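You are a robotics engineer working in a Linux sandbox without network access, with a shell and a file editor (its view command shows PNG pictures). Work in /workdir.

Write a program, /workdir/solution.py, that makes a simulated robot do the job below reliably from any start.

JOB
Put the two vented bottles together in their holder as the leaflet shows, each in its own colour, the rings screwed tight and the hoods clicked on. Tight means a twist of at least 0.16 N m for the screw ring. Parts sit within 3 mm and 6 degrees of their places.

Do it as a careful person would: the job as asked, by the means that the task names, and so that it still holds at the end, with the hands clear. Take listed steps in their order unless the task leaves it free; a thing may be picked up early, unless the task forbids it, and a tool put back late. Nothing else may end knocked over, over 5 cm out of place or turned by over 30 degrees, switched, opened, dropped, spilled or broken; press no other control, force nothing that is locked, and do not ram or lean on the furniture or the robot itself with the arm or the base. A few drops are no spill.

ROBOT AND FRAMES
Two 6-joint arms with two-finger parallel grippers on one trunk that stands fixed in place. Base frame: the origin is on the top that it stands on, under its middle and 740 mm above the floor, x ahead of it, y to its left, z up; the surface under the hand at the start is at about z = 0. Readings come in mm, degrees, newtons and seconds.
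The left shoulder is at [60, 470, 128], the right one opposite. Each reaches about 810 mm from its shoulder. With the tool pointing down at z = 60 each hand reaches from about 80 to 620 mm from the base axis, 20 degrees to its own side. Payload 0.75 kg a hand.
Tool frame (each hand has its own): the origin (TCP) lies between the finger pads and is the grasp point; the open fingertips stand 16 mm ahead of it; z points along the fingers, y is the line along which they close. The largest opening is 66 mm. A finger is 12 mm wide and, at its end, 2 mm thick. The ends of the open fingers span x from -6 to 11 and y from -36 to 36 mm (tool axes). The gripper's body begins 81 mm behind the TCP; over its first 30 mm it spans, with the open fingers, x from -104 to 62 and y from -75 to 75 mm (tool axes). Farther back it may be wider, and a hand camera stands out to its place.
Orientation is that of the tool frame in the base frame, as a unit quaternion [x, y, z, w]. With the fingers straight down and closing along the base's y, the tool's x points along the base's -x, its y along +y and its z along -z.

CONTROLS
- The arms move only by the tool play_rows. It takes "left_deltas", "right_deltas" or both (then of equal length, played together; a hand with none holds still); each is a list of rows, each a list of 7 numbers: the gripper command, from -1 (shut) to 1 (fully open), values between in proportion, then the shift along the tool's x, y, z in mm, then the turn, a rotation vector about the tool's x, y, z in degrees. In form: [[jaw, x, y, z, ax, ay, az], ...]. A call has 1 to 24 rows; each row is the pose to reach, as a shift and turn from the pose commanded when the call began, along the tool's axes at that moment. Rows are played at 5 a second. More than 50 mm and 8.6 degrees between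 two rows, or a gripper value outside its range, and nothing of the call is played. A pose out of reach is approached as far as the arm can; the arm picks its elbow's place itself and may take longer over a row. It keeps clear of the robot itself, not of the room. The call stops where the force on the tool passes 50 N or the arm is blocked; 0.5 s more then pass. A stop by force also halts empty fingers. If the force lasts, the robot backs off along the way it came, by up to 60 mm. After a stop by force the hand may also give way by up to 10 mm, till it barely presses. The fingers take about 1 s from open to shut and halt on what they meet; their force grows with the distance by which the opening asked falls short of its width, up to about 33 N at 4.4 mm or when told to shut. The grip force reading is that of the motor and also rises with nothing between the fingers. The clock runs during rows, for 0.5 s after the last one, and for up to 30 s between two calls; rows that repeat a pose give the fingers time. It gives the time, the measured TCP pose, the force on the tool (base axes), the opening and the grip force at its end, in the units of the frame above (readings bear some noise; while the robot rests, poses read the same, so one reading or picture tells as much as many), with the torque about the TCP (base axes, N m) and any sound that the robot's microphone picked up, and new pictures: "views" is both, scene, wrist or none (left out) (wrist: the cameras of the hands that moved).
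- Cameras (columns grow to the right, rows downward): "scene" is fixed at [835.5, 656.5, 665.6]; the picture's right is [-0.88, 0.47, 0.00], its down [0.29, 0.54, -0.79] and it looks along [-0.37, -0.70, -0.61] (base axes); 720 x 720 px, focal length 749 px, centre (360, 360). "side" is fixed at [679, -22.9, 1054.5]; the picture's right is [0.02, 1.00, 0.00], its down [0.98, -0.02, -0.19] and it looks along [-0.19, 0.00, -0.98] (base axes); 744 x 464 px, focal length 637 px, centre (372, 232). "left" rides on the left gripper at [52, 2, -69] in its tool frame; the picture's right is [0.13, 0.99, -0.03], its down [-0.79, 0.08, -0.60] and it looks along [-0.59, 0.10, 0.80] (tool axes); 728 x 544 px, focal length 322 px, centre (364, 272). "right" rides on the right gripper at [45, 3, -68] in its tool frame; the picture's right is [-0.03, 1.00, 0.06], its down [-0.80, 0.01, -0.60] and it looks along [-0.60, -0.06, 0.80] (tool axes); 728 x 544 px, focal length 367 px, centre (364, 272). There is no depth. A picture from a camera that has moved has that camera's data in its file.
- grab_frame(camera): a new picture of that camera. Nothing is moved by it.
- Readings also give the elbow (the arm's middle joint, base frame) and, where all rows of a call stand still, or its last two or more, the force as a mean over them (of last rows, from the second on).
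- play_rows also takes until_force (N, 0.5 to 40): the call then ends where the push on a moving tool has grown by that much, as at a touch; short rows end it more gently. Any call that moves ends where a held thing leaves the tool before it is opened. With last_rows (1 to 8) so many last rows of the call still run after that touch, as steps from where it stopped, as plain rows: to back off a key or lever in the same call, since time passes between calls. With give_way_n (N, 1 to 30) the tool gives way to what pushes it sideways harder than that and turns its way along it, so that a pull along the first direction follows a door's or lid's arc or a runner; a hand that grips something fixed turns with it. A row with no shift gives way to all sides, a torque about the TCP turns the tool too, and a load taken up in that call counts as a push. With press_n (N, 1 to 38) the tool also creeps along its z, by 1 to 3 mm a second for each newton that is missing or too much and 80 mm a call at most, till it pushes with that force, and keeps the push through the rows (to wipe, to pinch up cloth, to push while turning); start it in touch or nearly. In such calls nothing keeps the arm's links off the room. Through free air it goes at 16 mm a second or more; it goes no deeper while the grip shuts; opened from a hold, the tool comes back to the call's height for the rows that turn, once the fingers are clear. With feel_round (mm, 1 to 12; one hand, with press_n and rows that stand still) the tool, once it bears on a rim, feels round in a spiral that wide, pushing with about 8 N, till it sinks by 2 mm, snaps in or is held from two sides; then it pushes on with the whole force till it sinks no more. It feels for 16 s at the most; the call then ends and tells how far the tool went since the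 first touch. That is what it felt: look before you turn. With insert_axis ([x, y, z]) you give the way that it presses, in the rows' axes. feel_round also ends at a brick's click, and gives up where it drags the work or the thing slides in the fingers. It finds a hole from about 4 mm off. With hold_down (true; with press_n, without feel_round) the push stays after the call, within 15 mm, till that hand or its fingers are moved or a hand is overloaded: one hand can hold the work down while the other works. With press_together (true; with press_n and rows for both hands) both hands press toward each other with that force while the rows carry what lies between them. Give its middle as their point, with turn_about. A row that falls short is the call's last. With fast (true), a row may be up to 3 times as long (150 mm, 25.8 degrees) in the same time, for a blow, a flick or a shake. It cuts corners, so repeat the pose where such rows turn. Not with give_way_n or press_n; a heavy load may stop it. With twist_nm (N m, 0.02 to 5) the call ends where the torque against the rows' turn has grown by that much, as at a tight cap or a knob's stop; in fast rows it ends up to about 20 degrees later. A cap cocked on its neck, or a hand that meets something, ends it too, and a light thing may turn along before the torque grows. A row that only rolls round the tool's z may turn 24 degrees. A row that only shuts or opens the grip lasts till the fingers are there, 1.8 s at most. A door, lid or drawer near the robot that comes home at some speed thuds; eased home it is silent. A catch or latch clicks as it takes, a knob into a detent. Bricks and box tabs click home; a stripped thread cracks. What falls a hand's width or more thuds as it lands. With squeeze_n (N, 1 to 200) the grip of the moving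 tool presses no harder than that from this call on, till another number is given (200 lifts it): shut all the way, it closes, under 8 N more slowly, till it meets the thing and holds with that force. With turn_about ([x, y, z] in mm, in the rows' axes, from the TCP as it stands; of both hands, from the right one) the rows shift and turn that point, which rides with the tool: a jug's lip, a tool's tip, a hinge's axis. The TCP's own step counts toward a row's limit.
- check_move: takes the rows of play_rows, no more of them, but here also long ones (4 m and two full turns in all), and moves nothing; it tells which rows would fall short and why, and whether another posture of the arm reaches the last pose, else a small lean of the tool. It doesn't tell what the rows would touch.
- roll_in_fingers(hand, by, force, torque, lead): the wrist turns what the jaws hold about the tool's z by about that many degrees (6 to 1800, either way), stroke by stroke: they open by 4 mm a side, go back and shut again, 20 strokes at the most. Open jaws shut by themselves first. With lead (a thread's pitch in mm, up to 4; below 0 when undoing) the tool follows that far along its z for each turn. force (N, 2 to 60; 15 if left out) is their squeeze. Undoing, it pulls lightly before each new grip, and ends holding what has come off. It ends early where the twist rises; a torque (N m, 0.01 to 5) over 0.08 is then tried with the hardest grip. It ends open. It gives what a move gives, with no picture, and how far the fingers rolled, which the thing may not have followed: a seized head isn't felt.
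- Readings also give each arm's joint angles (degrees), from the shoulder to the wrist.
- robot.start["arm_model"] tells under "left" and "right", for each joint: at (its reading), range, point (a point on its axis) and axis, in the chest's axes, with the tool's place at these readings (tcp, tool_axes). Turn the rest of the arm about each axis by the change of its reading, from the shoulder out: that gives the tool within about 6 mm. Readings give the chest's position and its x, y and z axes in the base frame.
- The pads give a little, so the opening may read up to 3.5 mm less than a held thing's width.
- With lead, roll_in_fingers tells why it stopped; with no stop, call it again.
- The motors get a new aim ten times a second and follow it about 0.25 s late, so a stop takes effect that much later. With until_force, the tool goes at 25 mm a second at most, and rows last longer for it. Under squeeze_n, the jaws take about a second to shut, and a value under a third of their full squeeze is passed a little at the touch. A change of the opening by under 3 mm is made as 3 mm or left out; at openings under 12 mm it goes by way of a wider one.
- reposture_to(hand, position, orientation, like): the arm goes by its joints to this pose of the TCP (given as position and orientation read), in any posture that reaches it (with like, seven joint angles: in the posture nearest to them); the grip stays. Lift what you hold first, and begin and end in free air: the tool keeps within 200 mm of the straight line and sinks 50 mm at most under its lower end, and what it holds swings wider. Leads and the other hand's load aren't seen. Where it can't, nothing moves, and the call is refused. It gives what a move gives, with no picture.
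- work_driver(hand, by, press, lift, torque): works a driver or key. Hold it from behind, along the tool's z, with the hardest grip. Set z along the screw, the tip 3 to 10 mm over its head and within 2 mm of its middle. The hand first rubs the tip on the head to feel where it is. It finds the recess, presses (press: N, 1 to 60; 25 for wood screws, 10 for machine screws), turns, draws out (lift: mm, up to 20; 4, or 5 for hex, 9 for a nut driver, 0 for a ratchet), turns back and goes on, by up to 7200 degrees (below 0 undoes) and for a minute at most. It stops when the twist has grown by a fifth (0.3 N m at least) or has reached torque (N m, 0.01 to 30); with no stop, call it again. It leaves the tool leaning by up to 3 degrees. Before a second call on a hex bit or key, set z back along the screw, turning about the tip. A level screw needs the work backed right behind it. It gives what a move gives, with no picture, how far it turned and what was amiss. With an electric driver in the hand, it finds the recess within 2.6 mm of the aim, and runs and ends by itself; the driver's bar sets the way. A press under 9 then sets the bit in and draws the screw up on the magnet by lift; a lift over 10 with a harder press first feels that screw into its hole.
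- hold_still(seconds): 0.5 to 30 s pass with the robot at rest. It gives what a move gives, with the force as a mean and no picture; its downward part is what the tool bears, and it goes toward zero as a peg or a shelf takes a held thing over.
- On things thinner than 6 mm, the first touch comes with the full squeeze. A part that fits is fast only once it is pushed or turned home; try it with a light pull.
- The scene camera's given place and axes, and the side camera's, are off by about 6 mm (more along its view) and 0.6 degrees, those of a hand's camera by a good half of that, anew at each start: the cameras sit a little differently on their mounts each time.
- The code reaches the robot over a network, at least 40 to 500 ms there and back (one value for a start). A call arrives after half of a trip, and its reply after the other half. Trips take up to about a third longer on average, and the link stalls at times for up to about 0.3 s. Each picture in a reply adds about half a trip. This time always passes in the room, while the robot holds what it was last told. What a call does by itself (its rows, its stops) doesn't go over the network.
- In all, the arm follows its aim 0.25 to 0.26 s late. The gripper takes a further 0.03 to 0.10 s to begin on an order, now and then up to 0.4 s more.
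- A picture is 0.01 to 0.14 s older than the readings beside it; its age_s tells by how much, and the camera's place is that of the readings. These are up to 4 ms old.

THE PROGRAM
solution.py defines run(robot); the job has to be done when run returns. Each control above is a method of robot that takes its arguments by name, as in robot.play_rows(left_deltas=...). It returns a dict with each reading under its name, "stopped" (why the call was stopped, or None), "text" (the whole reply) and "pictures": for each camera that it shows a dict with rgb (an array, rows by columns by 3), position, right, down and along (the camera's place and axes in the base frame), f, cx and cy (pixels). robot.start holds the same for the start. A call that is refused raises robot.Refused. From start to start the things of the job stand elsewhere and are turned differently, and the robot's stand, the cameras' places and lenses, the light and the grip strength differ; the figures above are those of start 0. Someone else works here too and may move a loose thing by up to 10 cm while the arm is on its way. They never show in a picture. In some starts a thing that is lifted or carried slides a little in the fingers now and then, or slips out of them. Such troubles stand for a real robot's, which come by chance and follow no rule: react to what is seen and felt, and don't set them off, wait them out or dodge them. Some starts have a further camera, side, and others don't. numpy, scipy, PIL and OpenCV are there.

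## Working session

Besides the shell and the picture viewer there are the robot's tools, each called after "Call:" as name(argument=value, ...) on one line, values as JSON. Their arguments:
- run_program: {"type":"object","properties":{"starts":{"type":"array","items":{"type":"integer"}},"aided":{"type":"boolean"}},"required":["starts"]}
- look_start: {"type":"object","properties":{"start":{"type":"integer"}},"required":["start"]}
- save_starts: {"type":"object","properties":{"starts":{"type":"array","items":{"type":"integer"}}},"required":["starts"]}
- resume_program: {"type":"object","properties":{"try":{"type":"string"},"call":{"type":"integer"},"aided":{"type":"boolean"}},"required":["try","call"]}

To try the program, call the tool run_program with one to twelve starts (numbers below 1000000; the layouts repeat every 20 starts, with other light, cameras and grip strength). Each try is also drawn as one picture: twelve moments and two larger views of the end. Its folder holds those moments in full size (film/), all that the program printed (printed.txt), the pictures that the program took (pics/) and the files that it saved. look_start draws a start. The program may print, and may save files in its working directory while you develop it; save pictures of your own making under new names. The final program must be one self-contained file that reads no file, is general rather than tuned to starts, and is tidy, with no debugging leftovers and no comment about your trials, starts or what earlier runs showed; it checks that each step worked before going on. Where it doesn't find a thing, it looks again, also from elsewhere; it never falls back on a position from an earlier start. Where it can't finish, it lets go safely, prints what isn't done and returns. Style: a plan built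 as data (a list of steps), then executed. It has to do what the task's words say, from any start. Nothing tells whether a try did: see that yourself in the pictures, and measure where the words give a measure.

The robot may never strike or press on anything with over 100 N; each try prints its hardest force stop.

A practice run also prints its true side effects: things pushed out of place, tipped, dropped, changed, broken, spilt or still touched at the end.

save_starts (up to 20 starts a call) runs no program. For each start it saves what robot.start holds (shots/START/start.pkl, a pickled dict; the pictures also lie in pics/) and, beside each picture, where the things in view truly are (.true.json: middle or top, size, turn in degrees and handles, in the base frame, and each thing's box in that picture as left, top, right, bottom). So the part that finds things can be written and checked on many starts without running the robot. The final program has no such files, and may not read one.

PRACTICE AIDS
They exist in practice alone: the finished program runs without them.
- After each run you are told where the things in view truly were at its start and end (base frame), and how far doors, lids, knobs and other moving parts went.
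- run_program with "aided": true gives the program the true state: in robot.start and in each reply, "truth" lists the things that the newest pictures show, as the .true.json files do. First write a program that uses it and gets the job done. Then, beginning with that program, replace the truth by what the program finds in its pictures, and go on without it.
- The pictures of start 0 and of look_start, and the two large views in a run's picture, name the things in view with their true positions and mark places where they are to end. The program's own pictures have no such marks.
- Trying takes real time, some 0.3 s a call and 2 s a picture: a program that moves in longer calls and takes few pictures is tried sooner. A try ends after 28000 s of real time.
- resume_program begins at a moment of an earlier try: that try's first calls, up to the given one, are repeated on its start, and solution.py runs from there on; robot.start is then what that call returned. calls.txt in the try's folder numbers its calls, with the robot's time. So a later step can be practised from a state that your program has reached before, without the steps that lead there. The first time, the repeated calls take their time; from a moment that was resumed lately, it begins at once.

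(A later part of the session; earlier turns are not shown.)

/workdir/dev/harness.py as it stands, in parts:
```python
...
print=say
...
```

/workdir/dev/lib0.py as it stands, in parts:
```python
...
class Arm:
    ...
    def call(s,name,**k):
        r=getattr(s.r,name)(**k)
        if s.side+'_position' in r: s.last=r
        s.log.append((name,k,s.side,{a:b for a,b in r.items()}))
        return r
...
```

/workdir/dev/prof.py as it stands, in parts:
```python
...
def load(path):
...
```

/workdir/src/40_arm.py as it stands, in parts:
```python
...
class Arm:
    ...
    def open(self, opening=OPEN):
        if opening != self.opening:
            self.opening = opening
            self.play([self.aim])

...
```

```bash
cd /workdir && cat > dev/brief.sh <<'EOF'
#!/bin/bash
# brief.sh RUN : one line per step that was repeated / trouble
for d in /workdir/runs/$1_start*; do echo "--- $(basename $d)"; grep -v '  look\|trial\|settle\|  shut\|  fits\| twist\|heard: snap' $d/my.txt | cut -c1-${2:-150} | awk '/ == /{k=$0; sub(/^[0-9]+ == /,"",k); sub(/ t=.*/,"",k); if(k==last&&k!~/back/)print; last=k; next}{print}'; done
EOF
chmod +x dev/brief.sh; dev/brief.sh 017 | sed -n '/start15/,/start19/p;/start3/,/start4/p'
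```

```text
--- 017_start15
177 Trouble: the fingers missed the blue vent
180 == fit the left vent t=365 wall=658
188 Trouble: the fingers missed the blue vent
190 == fit the left vent t=381 wall=673
232   MISFIT blue vent -2.3,0.1,3.7 t8.7 2.7/0.85
232 Trouble: the blue vent does not sit in its place
233 == fit the left vent t=461 wall=776
241 Trouble: the fingers missed the blue vent
243 == fit the left vent t=481 wall=798
251    # play_rows ['stopped in row 1 (left hand): the held thing left the tool; the commanded pose is now the measured one'] stopped in row 1 (left h
251 Trouble: the left arm stopped: stopped in row 1 (left hand): the held thing left the tool; the commanded pose is now the measured one
254 == fit the left vent t=499 wall=821
262    # play_rows ['stopped in row 1 (left hand): the held thing left the tool; the commanded pose is now the measured one'] stopped in row 1 (left h
262 Trouble: the left arm stopped: stopped in row 1 (left hand): the held thing left the tool; the commanded pose is now the measured one
265 == fit the left vent t=515 wall=843
561   MISFIT orange ring 0.8,1.2,-4.2 t2.1 2.0/0.50
622 Trouble: the teal hood does not sit in its place
622 == fit the right hood t=1084 wall=1925
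731 Trouble: the teal hood is not to be found
731 == fit the right hood t=1418 wall=2282
840 Trouble: the teal hood is not to be found
840 == fit the right hood t=1750 wall=2575
949 Trouble: the teal hood is not to be found
949 == fit the right hood t=2083 wall=2891
1057 Trouble: the teal hood is not to be found
1057 == fit the right hood t=2417 wall=3222
1165 Trouble: the teal hood is not to be found
1165 == fit the right hood t=2750 wall=3547
1165 Traceback (most recent call last):
  File "solution.py", line 1858, in run
    try: experiment(SPY)
         ~~~~~~~~~~^^^^^
  File "solution.py", line 1872, in experiment
    execute(robot,job,steps)
    ~~~~~~~^^^^^^^^^^^^^^^^^
  File "solution.py", line 1765, in execute
    if not attempt(robot, step.act):
           ~~~~~~~^^^^^^^^^^^^^^^^^
  File "solution.py", line 1754, in attempt
    act()
    ~~~^^
  File "solution.py", line 1869, in logged
    if time.time()-robot.t0>3300: raise SystemError('too long')
                                  ^^^^^^^^^^^^^^^^^^^^^^^^^^^^^
SystemError: too long

1165 END t=2750 wall=3547 cpu=261 mem=392
--- 017_start19
--- 017_start3
65 Trouble: the teal bottle has moved
66 == fit the right bottle t=196 wall=390
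382 Trouble: the teal ring does not sit in its place
493 Trouble: the teal ring is not to be found
493 == fit the right ring t=1016 wall=1495
603 Trouble: the teal ring is not to be found
603 == fit the right ring t=1346 wall=1791
713 Trouble: the teal ring is not to be found
713 == fit the right ring t=1675 wall=2135
823 Trouble: the teal ring is not to be found
823 == fit the right ring t=2007 wall=2423
933 Trouble: the teal ring is not to be found
933 == fit the right ring t=2340 wall=2718
1043 Trouble: the teal ring is not to be found
1043 == fit the right ring t=2674 wall=3050
1153 Trouble: the teal ring is not to be found
1154 Not done: fit the right ring; fit the left ring; screw the left ring tight; fit the right hood; fit the left hood; slide the holder back; check t
1154 END t=3013 wall=3380 cpu=285 mem=388
--- 017_start4
```

```bash
cd /workdir && cat > dev/seg.sh <<'EOF'
#!/bin/bash
awk -v a=$2 -v b=$3 '$1>=a&&$1<=b' /workdir/runs/$1/my.txt | cut -c1-${4:-150}
EOF
cat > dev/pics.py <<'EOF'
"pics.py RUN cols scale call[l|r] ... : overlays -> v/a.png (suffix a/b = first/second half)"
import sys,cv2,numpy as np
run,cols,k=sys.argv[1],int(sys.argv[2]),float(sys.argv[3]); ims=[]
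for c in sys.argv[4:]:
    im=cv2.imread(f'/workdir/runs/{run}/dbg/look{int(c.rstrip("ab")):04d}.jpg')
    if im.shape[0]!=544: im=cv2.resize(im,None,fx=2,fy=2)
    parts=[im[:544,i:i+728] for i in range(0,im.shape[1],728)]
    for p in parts[:1] if c[-1]=='a' else parts[1:2] if c[-1]=='b' else parts:
        p=cv2.resize(p,None,fx=k,fy=k,interpolation=cv2.INTER_AREA); cv2.putText(p,c,(4,16),0,.55,(0,255,255),2); ims.append(p)
ims+=[ims[0]*0]*(-len(ims)%cols); cv2.imwrite('/workdir/v/a.png',np.vstack([np.hstack(ims[i:i+cols]) for i in range(0,len(ims),cols)]))
EOF
chmod +x dev/seg.sh; dev/seg.sh 017_start3 285 400
```

```text
286   settle 2 3.4,1.8,2.2 -> 0.2,-0.6,0.4,-0.7,0.8
287   shut l 48.3 lean 29 [-42 -53  88  36  50 -97]
289   look l rin 0.8/0.96 [-4.4,2.8,-0.6 t1/0] tra 0.2/0.68 [-2.1,5.0,0.6 t0/0] hoo 0.2/0.45 [-1.0,3.6,-0.3 t1/0]
294   look l rin 1.7/0.80 [-6.0,1.8,-1.3 t1/1] bot 1.0/0.92 [-5.4,2.9,-1.5 t1/0] tea 1.4/0.81 [-5.5,2.0,-1.3 t0/0]
298   settle 4 -2.0,-1.4,-3.1 -> -0.9,0.4,-1.8,-0.7,-0.6
301   look l rin 1.4/0.83 [-5.5,2.0,-1.6 t1/2] bot 2.0/0.96 [-5.2,2.3,-1.4 t1/0] tea 0.6/0.74 [-5.4,1.5,-1.2 t0/0]
303   settle 2 -1.9,-0.2,-1.6 -> -0.0,-0.1,2.2,0.1,0.0
307   look l rin 0.8/0.84 [-6.3,1.8,-2.0 t2/3] tea 1.0/0.82 [-5.4,1.5,-1.0 t0/0] bot 2.0/0.96 [-5.1,1.7,-1.3 t1/0]
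307   fits teal ring -0.2,0.3,-0.0 t1.3 0.8/0.84
311   look l bot 2.0/0.95 [-5.2,1.5,-1.2 t1/0] rin 2.0/0.80 [-5.6,1.1,-2.2 t1/0] hol 1.0/0.95 [-5.9,2.2,1.3 t0/0]
313   look l bot 2.0/0.95 [-5.4,1.4,-1.2 t1/0] rin 2.0/0.81 [-5.6,1.0,-2.2 t2/0] hol 1.0/0.97 [-5.8,1.8,1.3 t0/0]
313   fits teal ring 0.4,0.2,-1.4 t1.9 2.0/0.81
313 == screw the right ring tight t=558 wall=936
319   look r rin 1.0/0.79 [-5.6,-1.3,-1.9 t3/0] bot 1.0/0.53 [-5.3,-1.6,-1.0 t0/0] hol 0.4/1.00 [-5.7,-1.8,1.3 t0/0]
321   look r rin 1.0/0.78 [-5.2,-0.6,-1.5 t2/0] bot 1.0/0.90 [-5.4,-0.8,-0.9 t0/0] hol 0.4/0.98 [-5.3,-1.4,1.3 t0/0]
322   settle 0 0.2,-0.6,-0.7 -> 0.2,-0.6,-0.7,-0.4,0.1
323   shut r 47.9 lean 2 [  54  -43   48   -3   85 -156]
324   shut r 47.9 lean 2 [  54  -43   48   -3   85 -157]
330 twist 0 20 0.03
334   look r rin 1.0/0.69 [-4.8,0.1,-0.1 t2/0] bot 1.0/0.92 [-5.2,0.3,-0.8 t0/0] hol 0.4/1.00 [-4.8,-0.8,1.3 t0/0]
337   settle 3 1.5,2.1,-1.8 -> 0.5,0.2,0.7,-0.3,1.7
338   shut r 47.5 lean 2 [  54  -44   48   -3   85 -156]
344 twist 1 20 0.043333333333333335
348   look r bot 1.0/0.90 [-5.4,-0.2,-0.8 t0/0] rin 1.0/0.68 [-5.0,-0.2,-0.4 t2/0] hol 0.4/1.00 [-4.7,0.1,1.3 t0/0]
350   settle 2 -0.9,1.7,1.3 -> -0.5,-0.2,1.5,-0.1,1.5
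351   shut r 47.9 lean 2 [  54  -44   49   -3   84 -157]
357 twist 2 20 0.13666666666666666
361 twist 2 31 0.18666666666666665
365 twist 2 42 0.20333333333333337
370   look l hoo 1.0/0.88 [-0.5,3.2,-0.4 t1/0] tra 0.9/0.71 [-1.7,4.7,0.6 t0/0] bot 1.0/0.91 [-4.2,2.2,-1.3 t1/0]
372   look l hoo 1.0/0.91 [-0.4,3.1,-0.5 t1/0] tra 0.9/0.75 [-1.6,4.6,0.6 t0/0] bot 1.0/0.92 [-4.4,2.0,-1.4 t1/0]
376   look r bot 1.0/0.00 [-71.3,-29.8,13.1 t0/110] rin 1.0/0.00 [-112.9,-47.8,76.8 t2/110] hol 0.8/0.88 [-5.5,1.2,1.3 t0/0]
379   look r bot 1.0/0.00 [-71.3,-29.9,13.1 t0/110] rin 1.0/0.00 [-112.9,-47.9,76.8 t2/110] hol 0.7/0.99 [-5.4,1.2,1.3 t0/0]
382   look r bot 1.0/0.00 [-71.4,-30.1,13.2 t0/110] rin 1.0/0.00 [-113.0,-48.1,76.8 t2/110] hol 0.5/0.92 [-5.5,1.0,1.3 t0/0]
382   look r rin 3.0/0.00 [-113.2,-48.7,77.5 t0/110] bot 3.0/0.00 [-71.4,-30.4,13.2 t0/110] hol 2.0/0.93 [-5.5,0.6,1.4 t0/0] tea 2.6/0.91 [-4.1,1.1,-1
382 Trouble: the teal ring does not sit in its place
382 == fit the right ring t=682 wall=1192
386   look r bot 1.0/0.00 [-71.2,-30.4,13.2 t0/110] hol 0.8/0.86 [-5.5,0.6,1.4 t0/0] tea 0.8/0.92 [-4.1,1.2,-1.2 t0/0]
389   look r bot 1.0/0.00 [-71.2,-30.5,13.2 t0/110] hol 0.8/0.99 [-5.5,0.5,1.4 t0/0] lea 0.2/0.07 [-7.2,0.7,0.4 t0/0]
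392   look r bot 1.0/0.00 [-71.2,-30.5,13.2 t0/110] hol 0.5/0.92 [-5.5,0.5,1.4 t0/0] lea 0.2/0.50 [-7.2,0.7,0.4 t0/0]
392     trial teal ring 0.35 [464.0 -16.0  24.0] t86 3
396   look r hol 0.6/0.99 [-5.5,0.6,1.4 t0/0] tea 1.0/0.91 [-4.1,1.2,-1.1 t0/0] bot 1.0/0.97 [-4.5,1.0,-1.1 t0/0]
399   look r bot 1.0/0.00 [-71.4,-30.4,13.2 t0/110] lea 0.2/0.00 [-7.1,0.7,0.4 t0/0] hol 0.7/0.96 [-5.5,0.6,1.4 t0/0]
```

```bash
cd /workdir && sed -n 352,372p runs/017_start3/calls.txt | tr '\n' ';'; python3 dev/pics.py 017_start3 3 0.62 348 370 376 379 382a; python3 - <<'EOF'
import pickle,numpy as np
np.set_printoptions(precision=1,suppress=True,linewidth=200)
for p in pickle.load(open('/workdir/runs/017_start3/plays.pkl','rb')):
    if 348<p[0]<376: print(p[0],p[1],p[3],p[4][-1],p[5],p[6],len(p[4]))
EOF
```

```text
352 628.3 s play_rows;353 631.2 s play_rows;354 633.0 s play_rows;355 633.9 s play_rows;356 634.8 s play_rows;357 635.8 s play_rows;358 637.5 s play_rows;359 638.4 s play_rows;360 639.4 s play_rows;361 640.3 s play_rows;362 642.0 s play_rows;363 643.0 s play_rows;364 643.9 s play_rows;365 645.0 s play_rows;366 646.5 s play_rows;367 647.6 s play_rows;368 650.3 s play_rows;369 650.5 s grab_frame;370 650.9 s grab_frame;371 651.5 s grab_frame;372 651.8 s grab_frame;349 right [  53.7  -43.7   48.8   -2.5   83.6 -159.9] [  53.7  -43.7   48.8   -3.    83.8 -156.8] [  53.6  -45.    48.3   -3.    83.8 -156.7] [  53.7  -43.7   48.7   -3.    83.6 -156.9] 2
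350 right [  53.7  -43.7   48.7   -3.    83.6 -156.9] [  53.7  -43.7   48.7   -3.    83.9 -156.9] [  53.5  -44.9   48.2   -2.8   83.9 -157. ] [  53.7  -43.7   48.9   -2.8   83.9 -156.9] 1
368 right [ 53.6 -44.2  49.8  -2.7  83.3 146.9] [ 53.5 -43.7  36.6  -2.7  96.  147. ] [ 53.  -44.3  35.4  -2.5  96.1 147.1] [ 53.3 -44.2  37.4  -2.7  95.3 146.9] 9
375 right [ 53.3 -44.4  37.7  -2.8  95.1 146.9] [  50.8  -65.4   43.5   -2.9   94.8 -100.1] [  50.4  -66.7   43.3   -2.9   94.8 -100.5] [ 50.7 -65.3  44.2  -3.1  94.4 -99.9] 62
```

View /workdir/v/a.png

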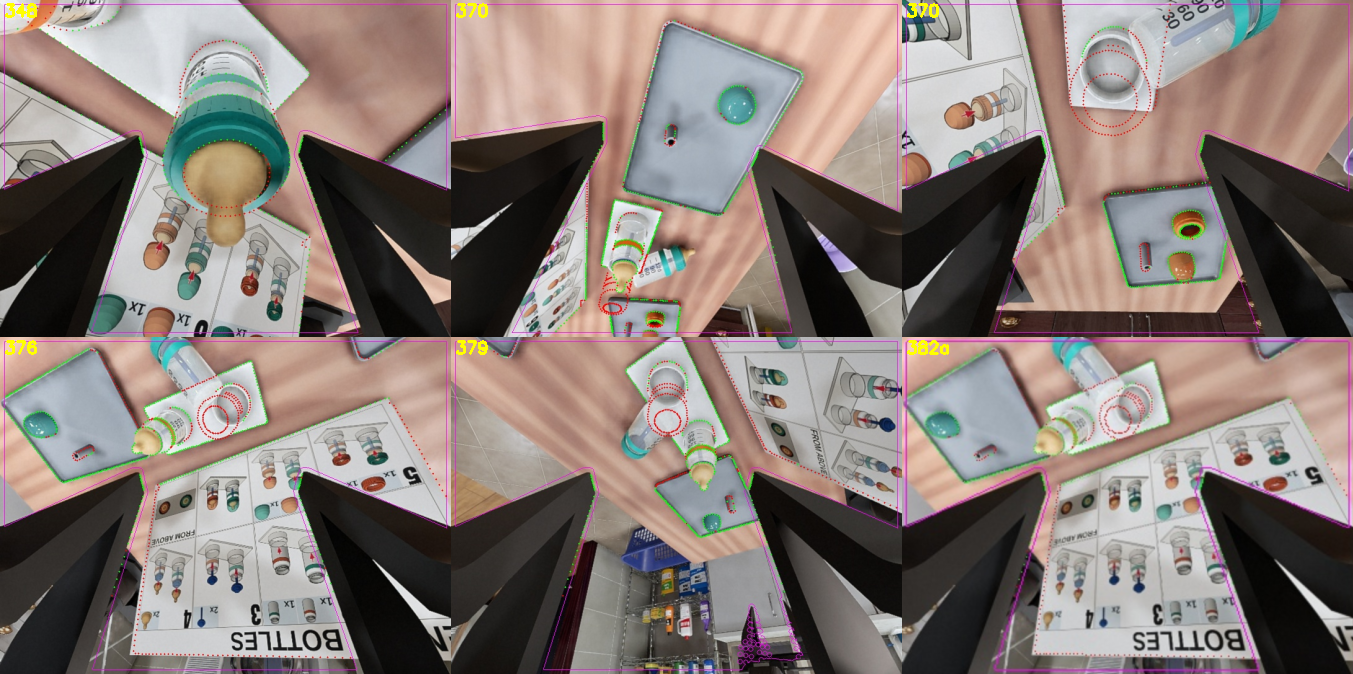

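```bash
cd /workdir && dev/seg.sh 017_start15 165 300 120; dev/seg.sh 017_start15 570 622 140
```

```text
168   look l ven 1.0/0.71 [-3.6,1.1,1.9 t76/76] hoo 0.9/0.51 [-2.9,1.6,3.0 t1/0] tra 0.2/0.65 [-2.9,2.4,2.6 t0/0]
170   look l ven 0.9/0.70 [-4.7,1.9,1.7 t76/76] hoo 0.4/0.73 [-2.5,1.6,2.8 t1/0] tra 0.2/0.50 [-2.5,2.4,2.4 t0/0]
176   settle 4 0.8,-1.1,0.3 -> -0.3,-0.4,-0.9,0.3,-0.0
177   shut l 36.6 lean 6 [-15 -32  44  -5  77 -76]
177 Trouble: the fingers missed the blue vent
180 == fit the left vent t=365 wall=658
183   look l ven 1.0/0.66 [-5.5,1.8,2.7 t76/77] hoo 0.5/0.53 [-2.5,1.6,2.7 t1/0] tra 0.2/0.89 [-2.5,2.4,2.4 t0/0]
185   look l ven 1.0/0.73 [-5.8,1.5,2.7 t76/77] hoo 0.2/0.97 [-2.5,1.6,2.7 t1/0] tra 0.1/0.71 [-2.5,2.4,2.3 t0/0]
187   settle 0 -0.4,-0.4,0.2 -> -0.4,-0.4,0.2,-0.1,0.0
188   shut l 36.6 lean 23 [-10 -40  62 -23  59 -55]
188 Trouble: the fingers missed the blue vent
190 == fit the left vent t=381 wall=673
193   look l ven 1.0/0.78 [-5.1,1.0,2.7 t76/77] hoo 0.9/0.66 [-2.4,1.6,2.7 t1/0] tra 0.2/0.82 [-2.4,2.3,2.3 t0/0]
195   look l ven 0.9/0.76 [-5.6,1.2,2.7 t76/77] hoo 0.4/0.76 [-2.4,1.6,2.6 t1/0] tra 0.2/0.42 [-2.5,2.4,2.3 t0/0]
198   settle 1 0.3,-0.8,2.5 -> 0.1,0.2,0.2,0.1,0.2
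199   shut l 21.8 lean 6 [-15 -33  45  -5  75 -76]
201   look l ven 0.7/0.76 [-5.4,0.5,3.1 t77/76] hoo 0.4/0.71 [-2.4,1.7,2.6 t1/0] tra 0.2/0.49 [-2.5,2.4,2.3 t0/0]
207   look l bot 1.0/0.93 [-0.6,2.5,1.5 t0/0] ven 1.6/0.83 [-0.7,2.8,0.1 t0/2] hol 0.8/0.87 [-1.0,1.7,3.1 t0/0]
208   settle 1 1.2,-5.3,-3.1 -> -0.1,0.4,0.0,-0.8,0.1
211   look l ven 1.3/0.43 [0.2,8.6,-1.0 t3/2] bot 1.5/0.93 [-0.7,3.1,1.6 t0/0] hol 0.8/0.94 [-1.0,2.1,3.1 t0/0]
213   settle 2 0.7,3.5,-2.8 -> 0.4,0.2,0.2,1.1,0.0
216   look l ven 1.3/0.29 [0.2,12.7,-2.5 t3/11] bot 1.7/0.93 [-1.0,3.4,0.8 t2/2] hol 0.8/0.91 [-1.0,1.9,3.1 t0/0]
216   fits blue vent 3.0,-0.0,-0.5 t5.1 1.3/0.29
220   look l ven 1.4/0.15 [-0.4,12.4,-2.4 t5/13] bot 1.7/0.94 [-0.8,2.5,1.6 t1/0] hol 0.9/0.98 [-1.1,2.8,3.1 t0/0]
222   look l ven 1.6/0.21 [-0.9,12.6,-2.6 t6/13] bot 1.7/0.94 [-0.9,2.8,1.5 t0/0] hol 0.9/0.98 [-1.1,2.7,3.1 t0/0]
226   look l bot 1.0/0.68 [-1.1,2.4,1.7 t0/0] ven 0.9/0.68 [-0.1,7.7,0.1 t5/13] hol 0.7/1.00 [-1.1,2.5,3.2 t0/0]
229   look l bot 1.0/0.88 [-1.1,2.2,1.7 t0/0] ven 0.8/0.94 [-0.1,6.1,0.7 t7/13] tea 1.0/0.99 [-1.3,1.8,3.0 t0/0]
232   look l bot 1.0/0.74 [-1.1,2.2,1.7 t0/0] ven 1.0/0.94 [-0.5,5.9,0.9 t7/13] tea 1.0/1.00 [-1.3,1.8,3.0 t0/0]
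232   look l bot 3.0/0.77 [-1.3,2.0,1.8 t0/0] ven 2.7/0.85 [-1.7,5.5,1.9 t9/13] hol 2.4/1.00 [-1.1,2.2,3.3 t0/0] tea 3.0
232   MISFIT blue vent -2.3,0.1,3.7 t8.7 2.7/0.85
232 Trouble: the blue vent does not sit in its place
233 == fit the left vent t=461 wall=776
236   look l bot 1.0/0.98 [-1.3,2.0,1.8 t0/0] ven 1.0/0.98 [-0.5,2.9,1.5 t13/13] hol 0.8/1.00 [-1.2,2.2,3.3 t0/0]
238   look l bot 1.0/0.98 [-1.3,2.0,1.9 t0/0] ven 0.8/0.99 [-0.9,2.6,1.5 t13/13] hol 0.6/1.00 [-1.2,2.2,3.3 t0/0]
240   settle 0 0.0,0.6,-0.7 -> 0.0,0.6,-0.7,-0.2,0.0
241   shut l 30.0 lean 21 [-53 -55  70  -7  56  -8]
241 Trouble: the fingers missed the blue vent
243 == fit the left vent t=481 wall=798
246   look l bot 1.0/0.62 [-0.3,4.9,1.9 t0/0] ven 0.9/0.69 [-2.5,-3.1,5.5 t13/0] hol 0.8/1.00 [-1.2,3.2,3.3 t0/0]
248   look l bot 1.0/0.80 [-0.3,4.8,1.8 t0/0] ven 0.9/0.62 [-2.4,-2.6,5.4 t13/0] hol 0.7/1.00 [-1.2,3.2,3.3 t0/0]
250   settle 0 -0.4,-0.1,1.2 -> -0.4,-0.1,1.2,-0.2,-0.1
251    # play_rows ['stopped in row 1 (left hand): the held thing left the tool; the commanded pose is now the measured 
251 Trouble: the left arm stopped: stopped in row 1 (left hand): the held thing left the tool; the commanded pose is now
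254 == fit the left vent t=499 wall=821
257   look l bot 1.0/0.92 [-0.3,3.8,1.8 t0/0] ven 0.9/0.70 [-2.5,-2.8,5.4 t12/0] hol 0.8/1.00 [-1.2,3.2,3.4 t0/0]
259   look l bot 1.0/0.98 [-0.4,3.7,1.8 t0/0] ven 0.9/0.63 [-2.4,-2.4,5.3 t12/0] hol 0.7/1.00 [-1.2,3.3,3.4 t0/0]
261   settle 0 -0.0,-0.1,-0.3 -> -0.0,-0.1,-0.3,-0.2,0.1
262    # play_rows ['stopped in row 1 (left hand): the held thing left the tool; the commanded pose is now the measured 
262 Trouble: the left arm stopped: stopped in row 1 (left hand): the held thing left the tool; the commanded pose is now
265 == fit the left vent t=515 wall=843
268   look l bot 1.0/0.51 [-1.4,4.7,1.8 t0/0] ven 0.9/0.70 [-2.5,-2.0,5.2 t12/0] hol 0.8/1.00 [-1.3,3.2,3.4 t0/0]
270   look l bot 1.0/0.62 [-1.4,4.7,1.8 t0/0] ven 0.9/0.63 [-2.3,-1.7,5.1 t11/0] hol 0.7/1.00 [-1.3,3.3,3.4 t0/0]
276   settle 4 -0.0,0.8,-0.0 -> -0.8,1.2,-0.6,0.1,0.1
277   shut l 22.6 lean 16 [-55 -53  65   1  62 -46]
279   look l bot 1.0/0.96 [-0.4,3.7,1.8 t0/0] ven 0.5/0.76 [-1.1,-3.2,1.1 t12/1] hol 0.7/1.00 [-1.3,3.3,3.4 t0/0]
283   look l ven 1.6/0.37 [-4.2,-2.8,0.7 t3/12] bot 2.0/0.87 [-0.7,2.9,1.8 t0/0] hol 1.4/0.97 [-1.3,2.8,3.4 t0/0]
287   settle 4 1.6,-0.1,0.2 -> -0.6,0.7,-0.4,-2.3,-1.6
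290   look l ven 1.1/0.56 [-4.4,-1.6,-0.7 t2/12] bot 1.8/0.96 [-0.8,3.0,1.8 t1/0] hol 1.4/0.98 [-1.3,2.9,3.4 t0/0]
291   settle 1 0.3,-0.8,2.2 -> -0.4,0.5,-0.6,1.7,0.2
296   look l ven 1.3/0.58 [-2.3,-0.3,0.3 t2/7] bot 1.8/0.96 [-1.1,2.8,1.7 t1/0] hol 1.4/0.98 [-1.1,2.6,3.4 t0/0]
296   fits blue vent -0.6,-0.1,0.4 t2.2 1.3/0.58
571   look l bot 1.0/0.85 [-1.3,3.6,1.9 t0/0] rin 1.0/0.69 [-1.2,3.0,-0.7 t2/0] tra 0.3/1.00 [-2.0,2.9,2.1 t0/0]
571   look l bot 3.0/0.89 [-1.4,3.5,1.8 t0/0] rin 3.0/0.79 [-1.1,3.5,1.3 t6/0] hol 2.4/1.00 [-1.3,3.4,3.3 t0/0] lea 1.1/0.87 [-1.3,1.0,2.3 t
571   fits orange ring 0.1,0.7,-0.4 t5.4 3.0/0.79
571 == fit the right hood t=993 wall=1754
574   look r hoo 1.0/0.80 [-0.8,3.6,2.3 t0/0] tra 0.3/1.00 [-0.2,3.6,2.9 t0/0]
576   look r hoo 1.0/0.88 [-0.7,3.6,2.3 t0/0] tra 0.2/1.00 [-0.2,3.6,2.9 t0/0]
577   settle 0 0.2,-0.1,1.4 -> 0.2,-0.1,1.4,-0.0,-0.2
578   shut r 44.0 lean 0 [  7 -44  67  -2  67   8]
580   look r hoo 0.7/0.73 [0.3,3.4,-0.2 t1/0] tra 0.1/0.93 [-0.2,3.6,2.9 t0/0]
585   look l hoo 1.0/0.60 [-3.0,2.2,2.6 t1/0] tra 1.0/0.90 [-2.0,2.8,2.1 t0/0] rin 1.0/0.63 [-1.0,1.6,1.2 t5/0]
587   settle 2 2.0,0.3,0.1 -> 0.0,0.0,1.1,-1.2,-0.4
590   look l hoo 1.0/0.58 [-3.0,2.3,2.6 t1/0] tra 1.0/0.90 [-2.1,2.8,2.1 t0/0] rin 1.0/0.64 [-1.0,1.4,1.2 t4/0]
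592   settle 2 0.9,-1.2,0.5 -> -0.4,-0.1,0.5,0.7,0.8
597   look l hoo 1.0/0.62 [-3.0,2.3,2.6 t1/0] tra 1.0/0.90 [-2.1,2.8,2.1 t0/0] rin 1.0/0.65 [-1.0,1.4,1.2 t4/0]
597   fits teal hood -1.8,0.4,3.4 t1.1 0.4/0.65
598   shut r 45.9 lean 3 [ 49 -44  46   2  87 102]
600   shut r 45.9 lean 4 [ 49 -44  46   2  87 102]
602   shut r 45.9 lean 4 [ 49 -44  46   2  87 102]
604   shut r 45.9 lean 4 [ 49 -44  47   2  86 102]
610   look l hoo 1.0/0.59 [-3.0,2.3,2.6 t1/0] tra 1.0/0.89 [-2.1,2.9,2.1 t0/0] rin 1.0/0.67 [-1.0,1.2,1.2 t4/0]
612   look l hoo 1.0/0.62 [-3.1,2.3,2.6 t1/0] tra 1.0/0.89 [-2.1,2.9,2.1 t0/0] rin 1.0/0.68 [-1.0,1.1,1.2 t3/0]
616   look r bot 1.0/0.79 [-1.2,0.9,1.8 t0/0] rin 0.3/0.57 [-1.0,1.1,1.2 t1/0] hoo 0.5/0.05 [-16.9,15.7,-2.8 t1/41]
619   look r bot 1.0/0.80 [-1.2,1.1,1.8 t0/0] rin 0.3/0.69 [-1.2,1.2,1.2 t1/0] hoo 0.5/0.04 [-17.0,15.7,-2.7 t1/41]
622   look r lea 0.1/1.00 [-1.5,1.0,2.3 t0/0] hoo 0.4/0.00 [-17.0,15.8,-2.7 t1/41] bot 1.0/0.81 [-1.3,1.4,1.8 t0/0]
622   look r hoo 1.1/0.13 [-17.6,12.3,-5.4 t0/41] rin 0.6/0.81 [-1.5,1.7,1.1 t1/0] bot 3.0/0.80 [-1.4,1.8,1.7 t1/0] hol 1.6/0.98 [-1.2,1.9,3
622 Trouble: the teal hood does not sit in its place
622 == fit the right hood t=1084 wall=1925
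```

```bash
cd /workdir && python3 dev/pics.py 017_start15 3 0.7 170 201 207 211 216 220a
```

```text
(no output)
```

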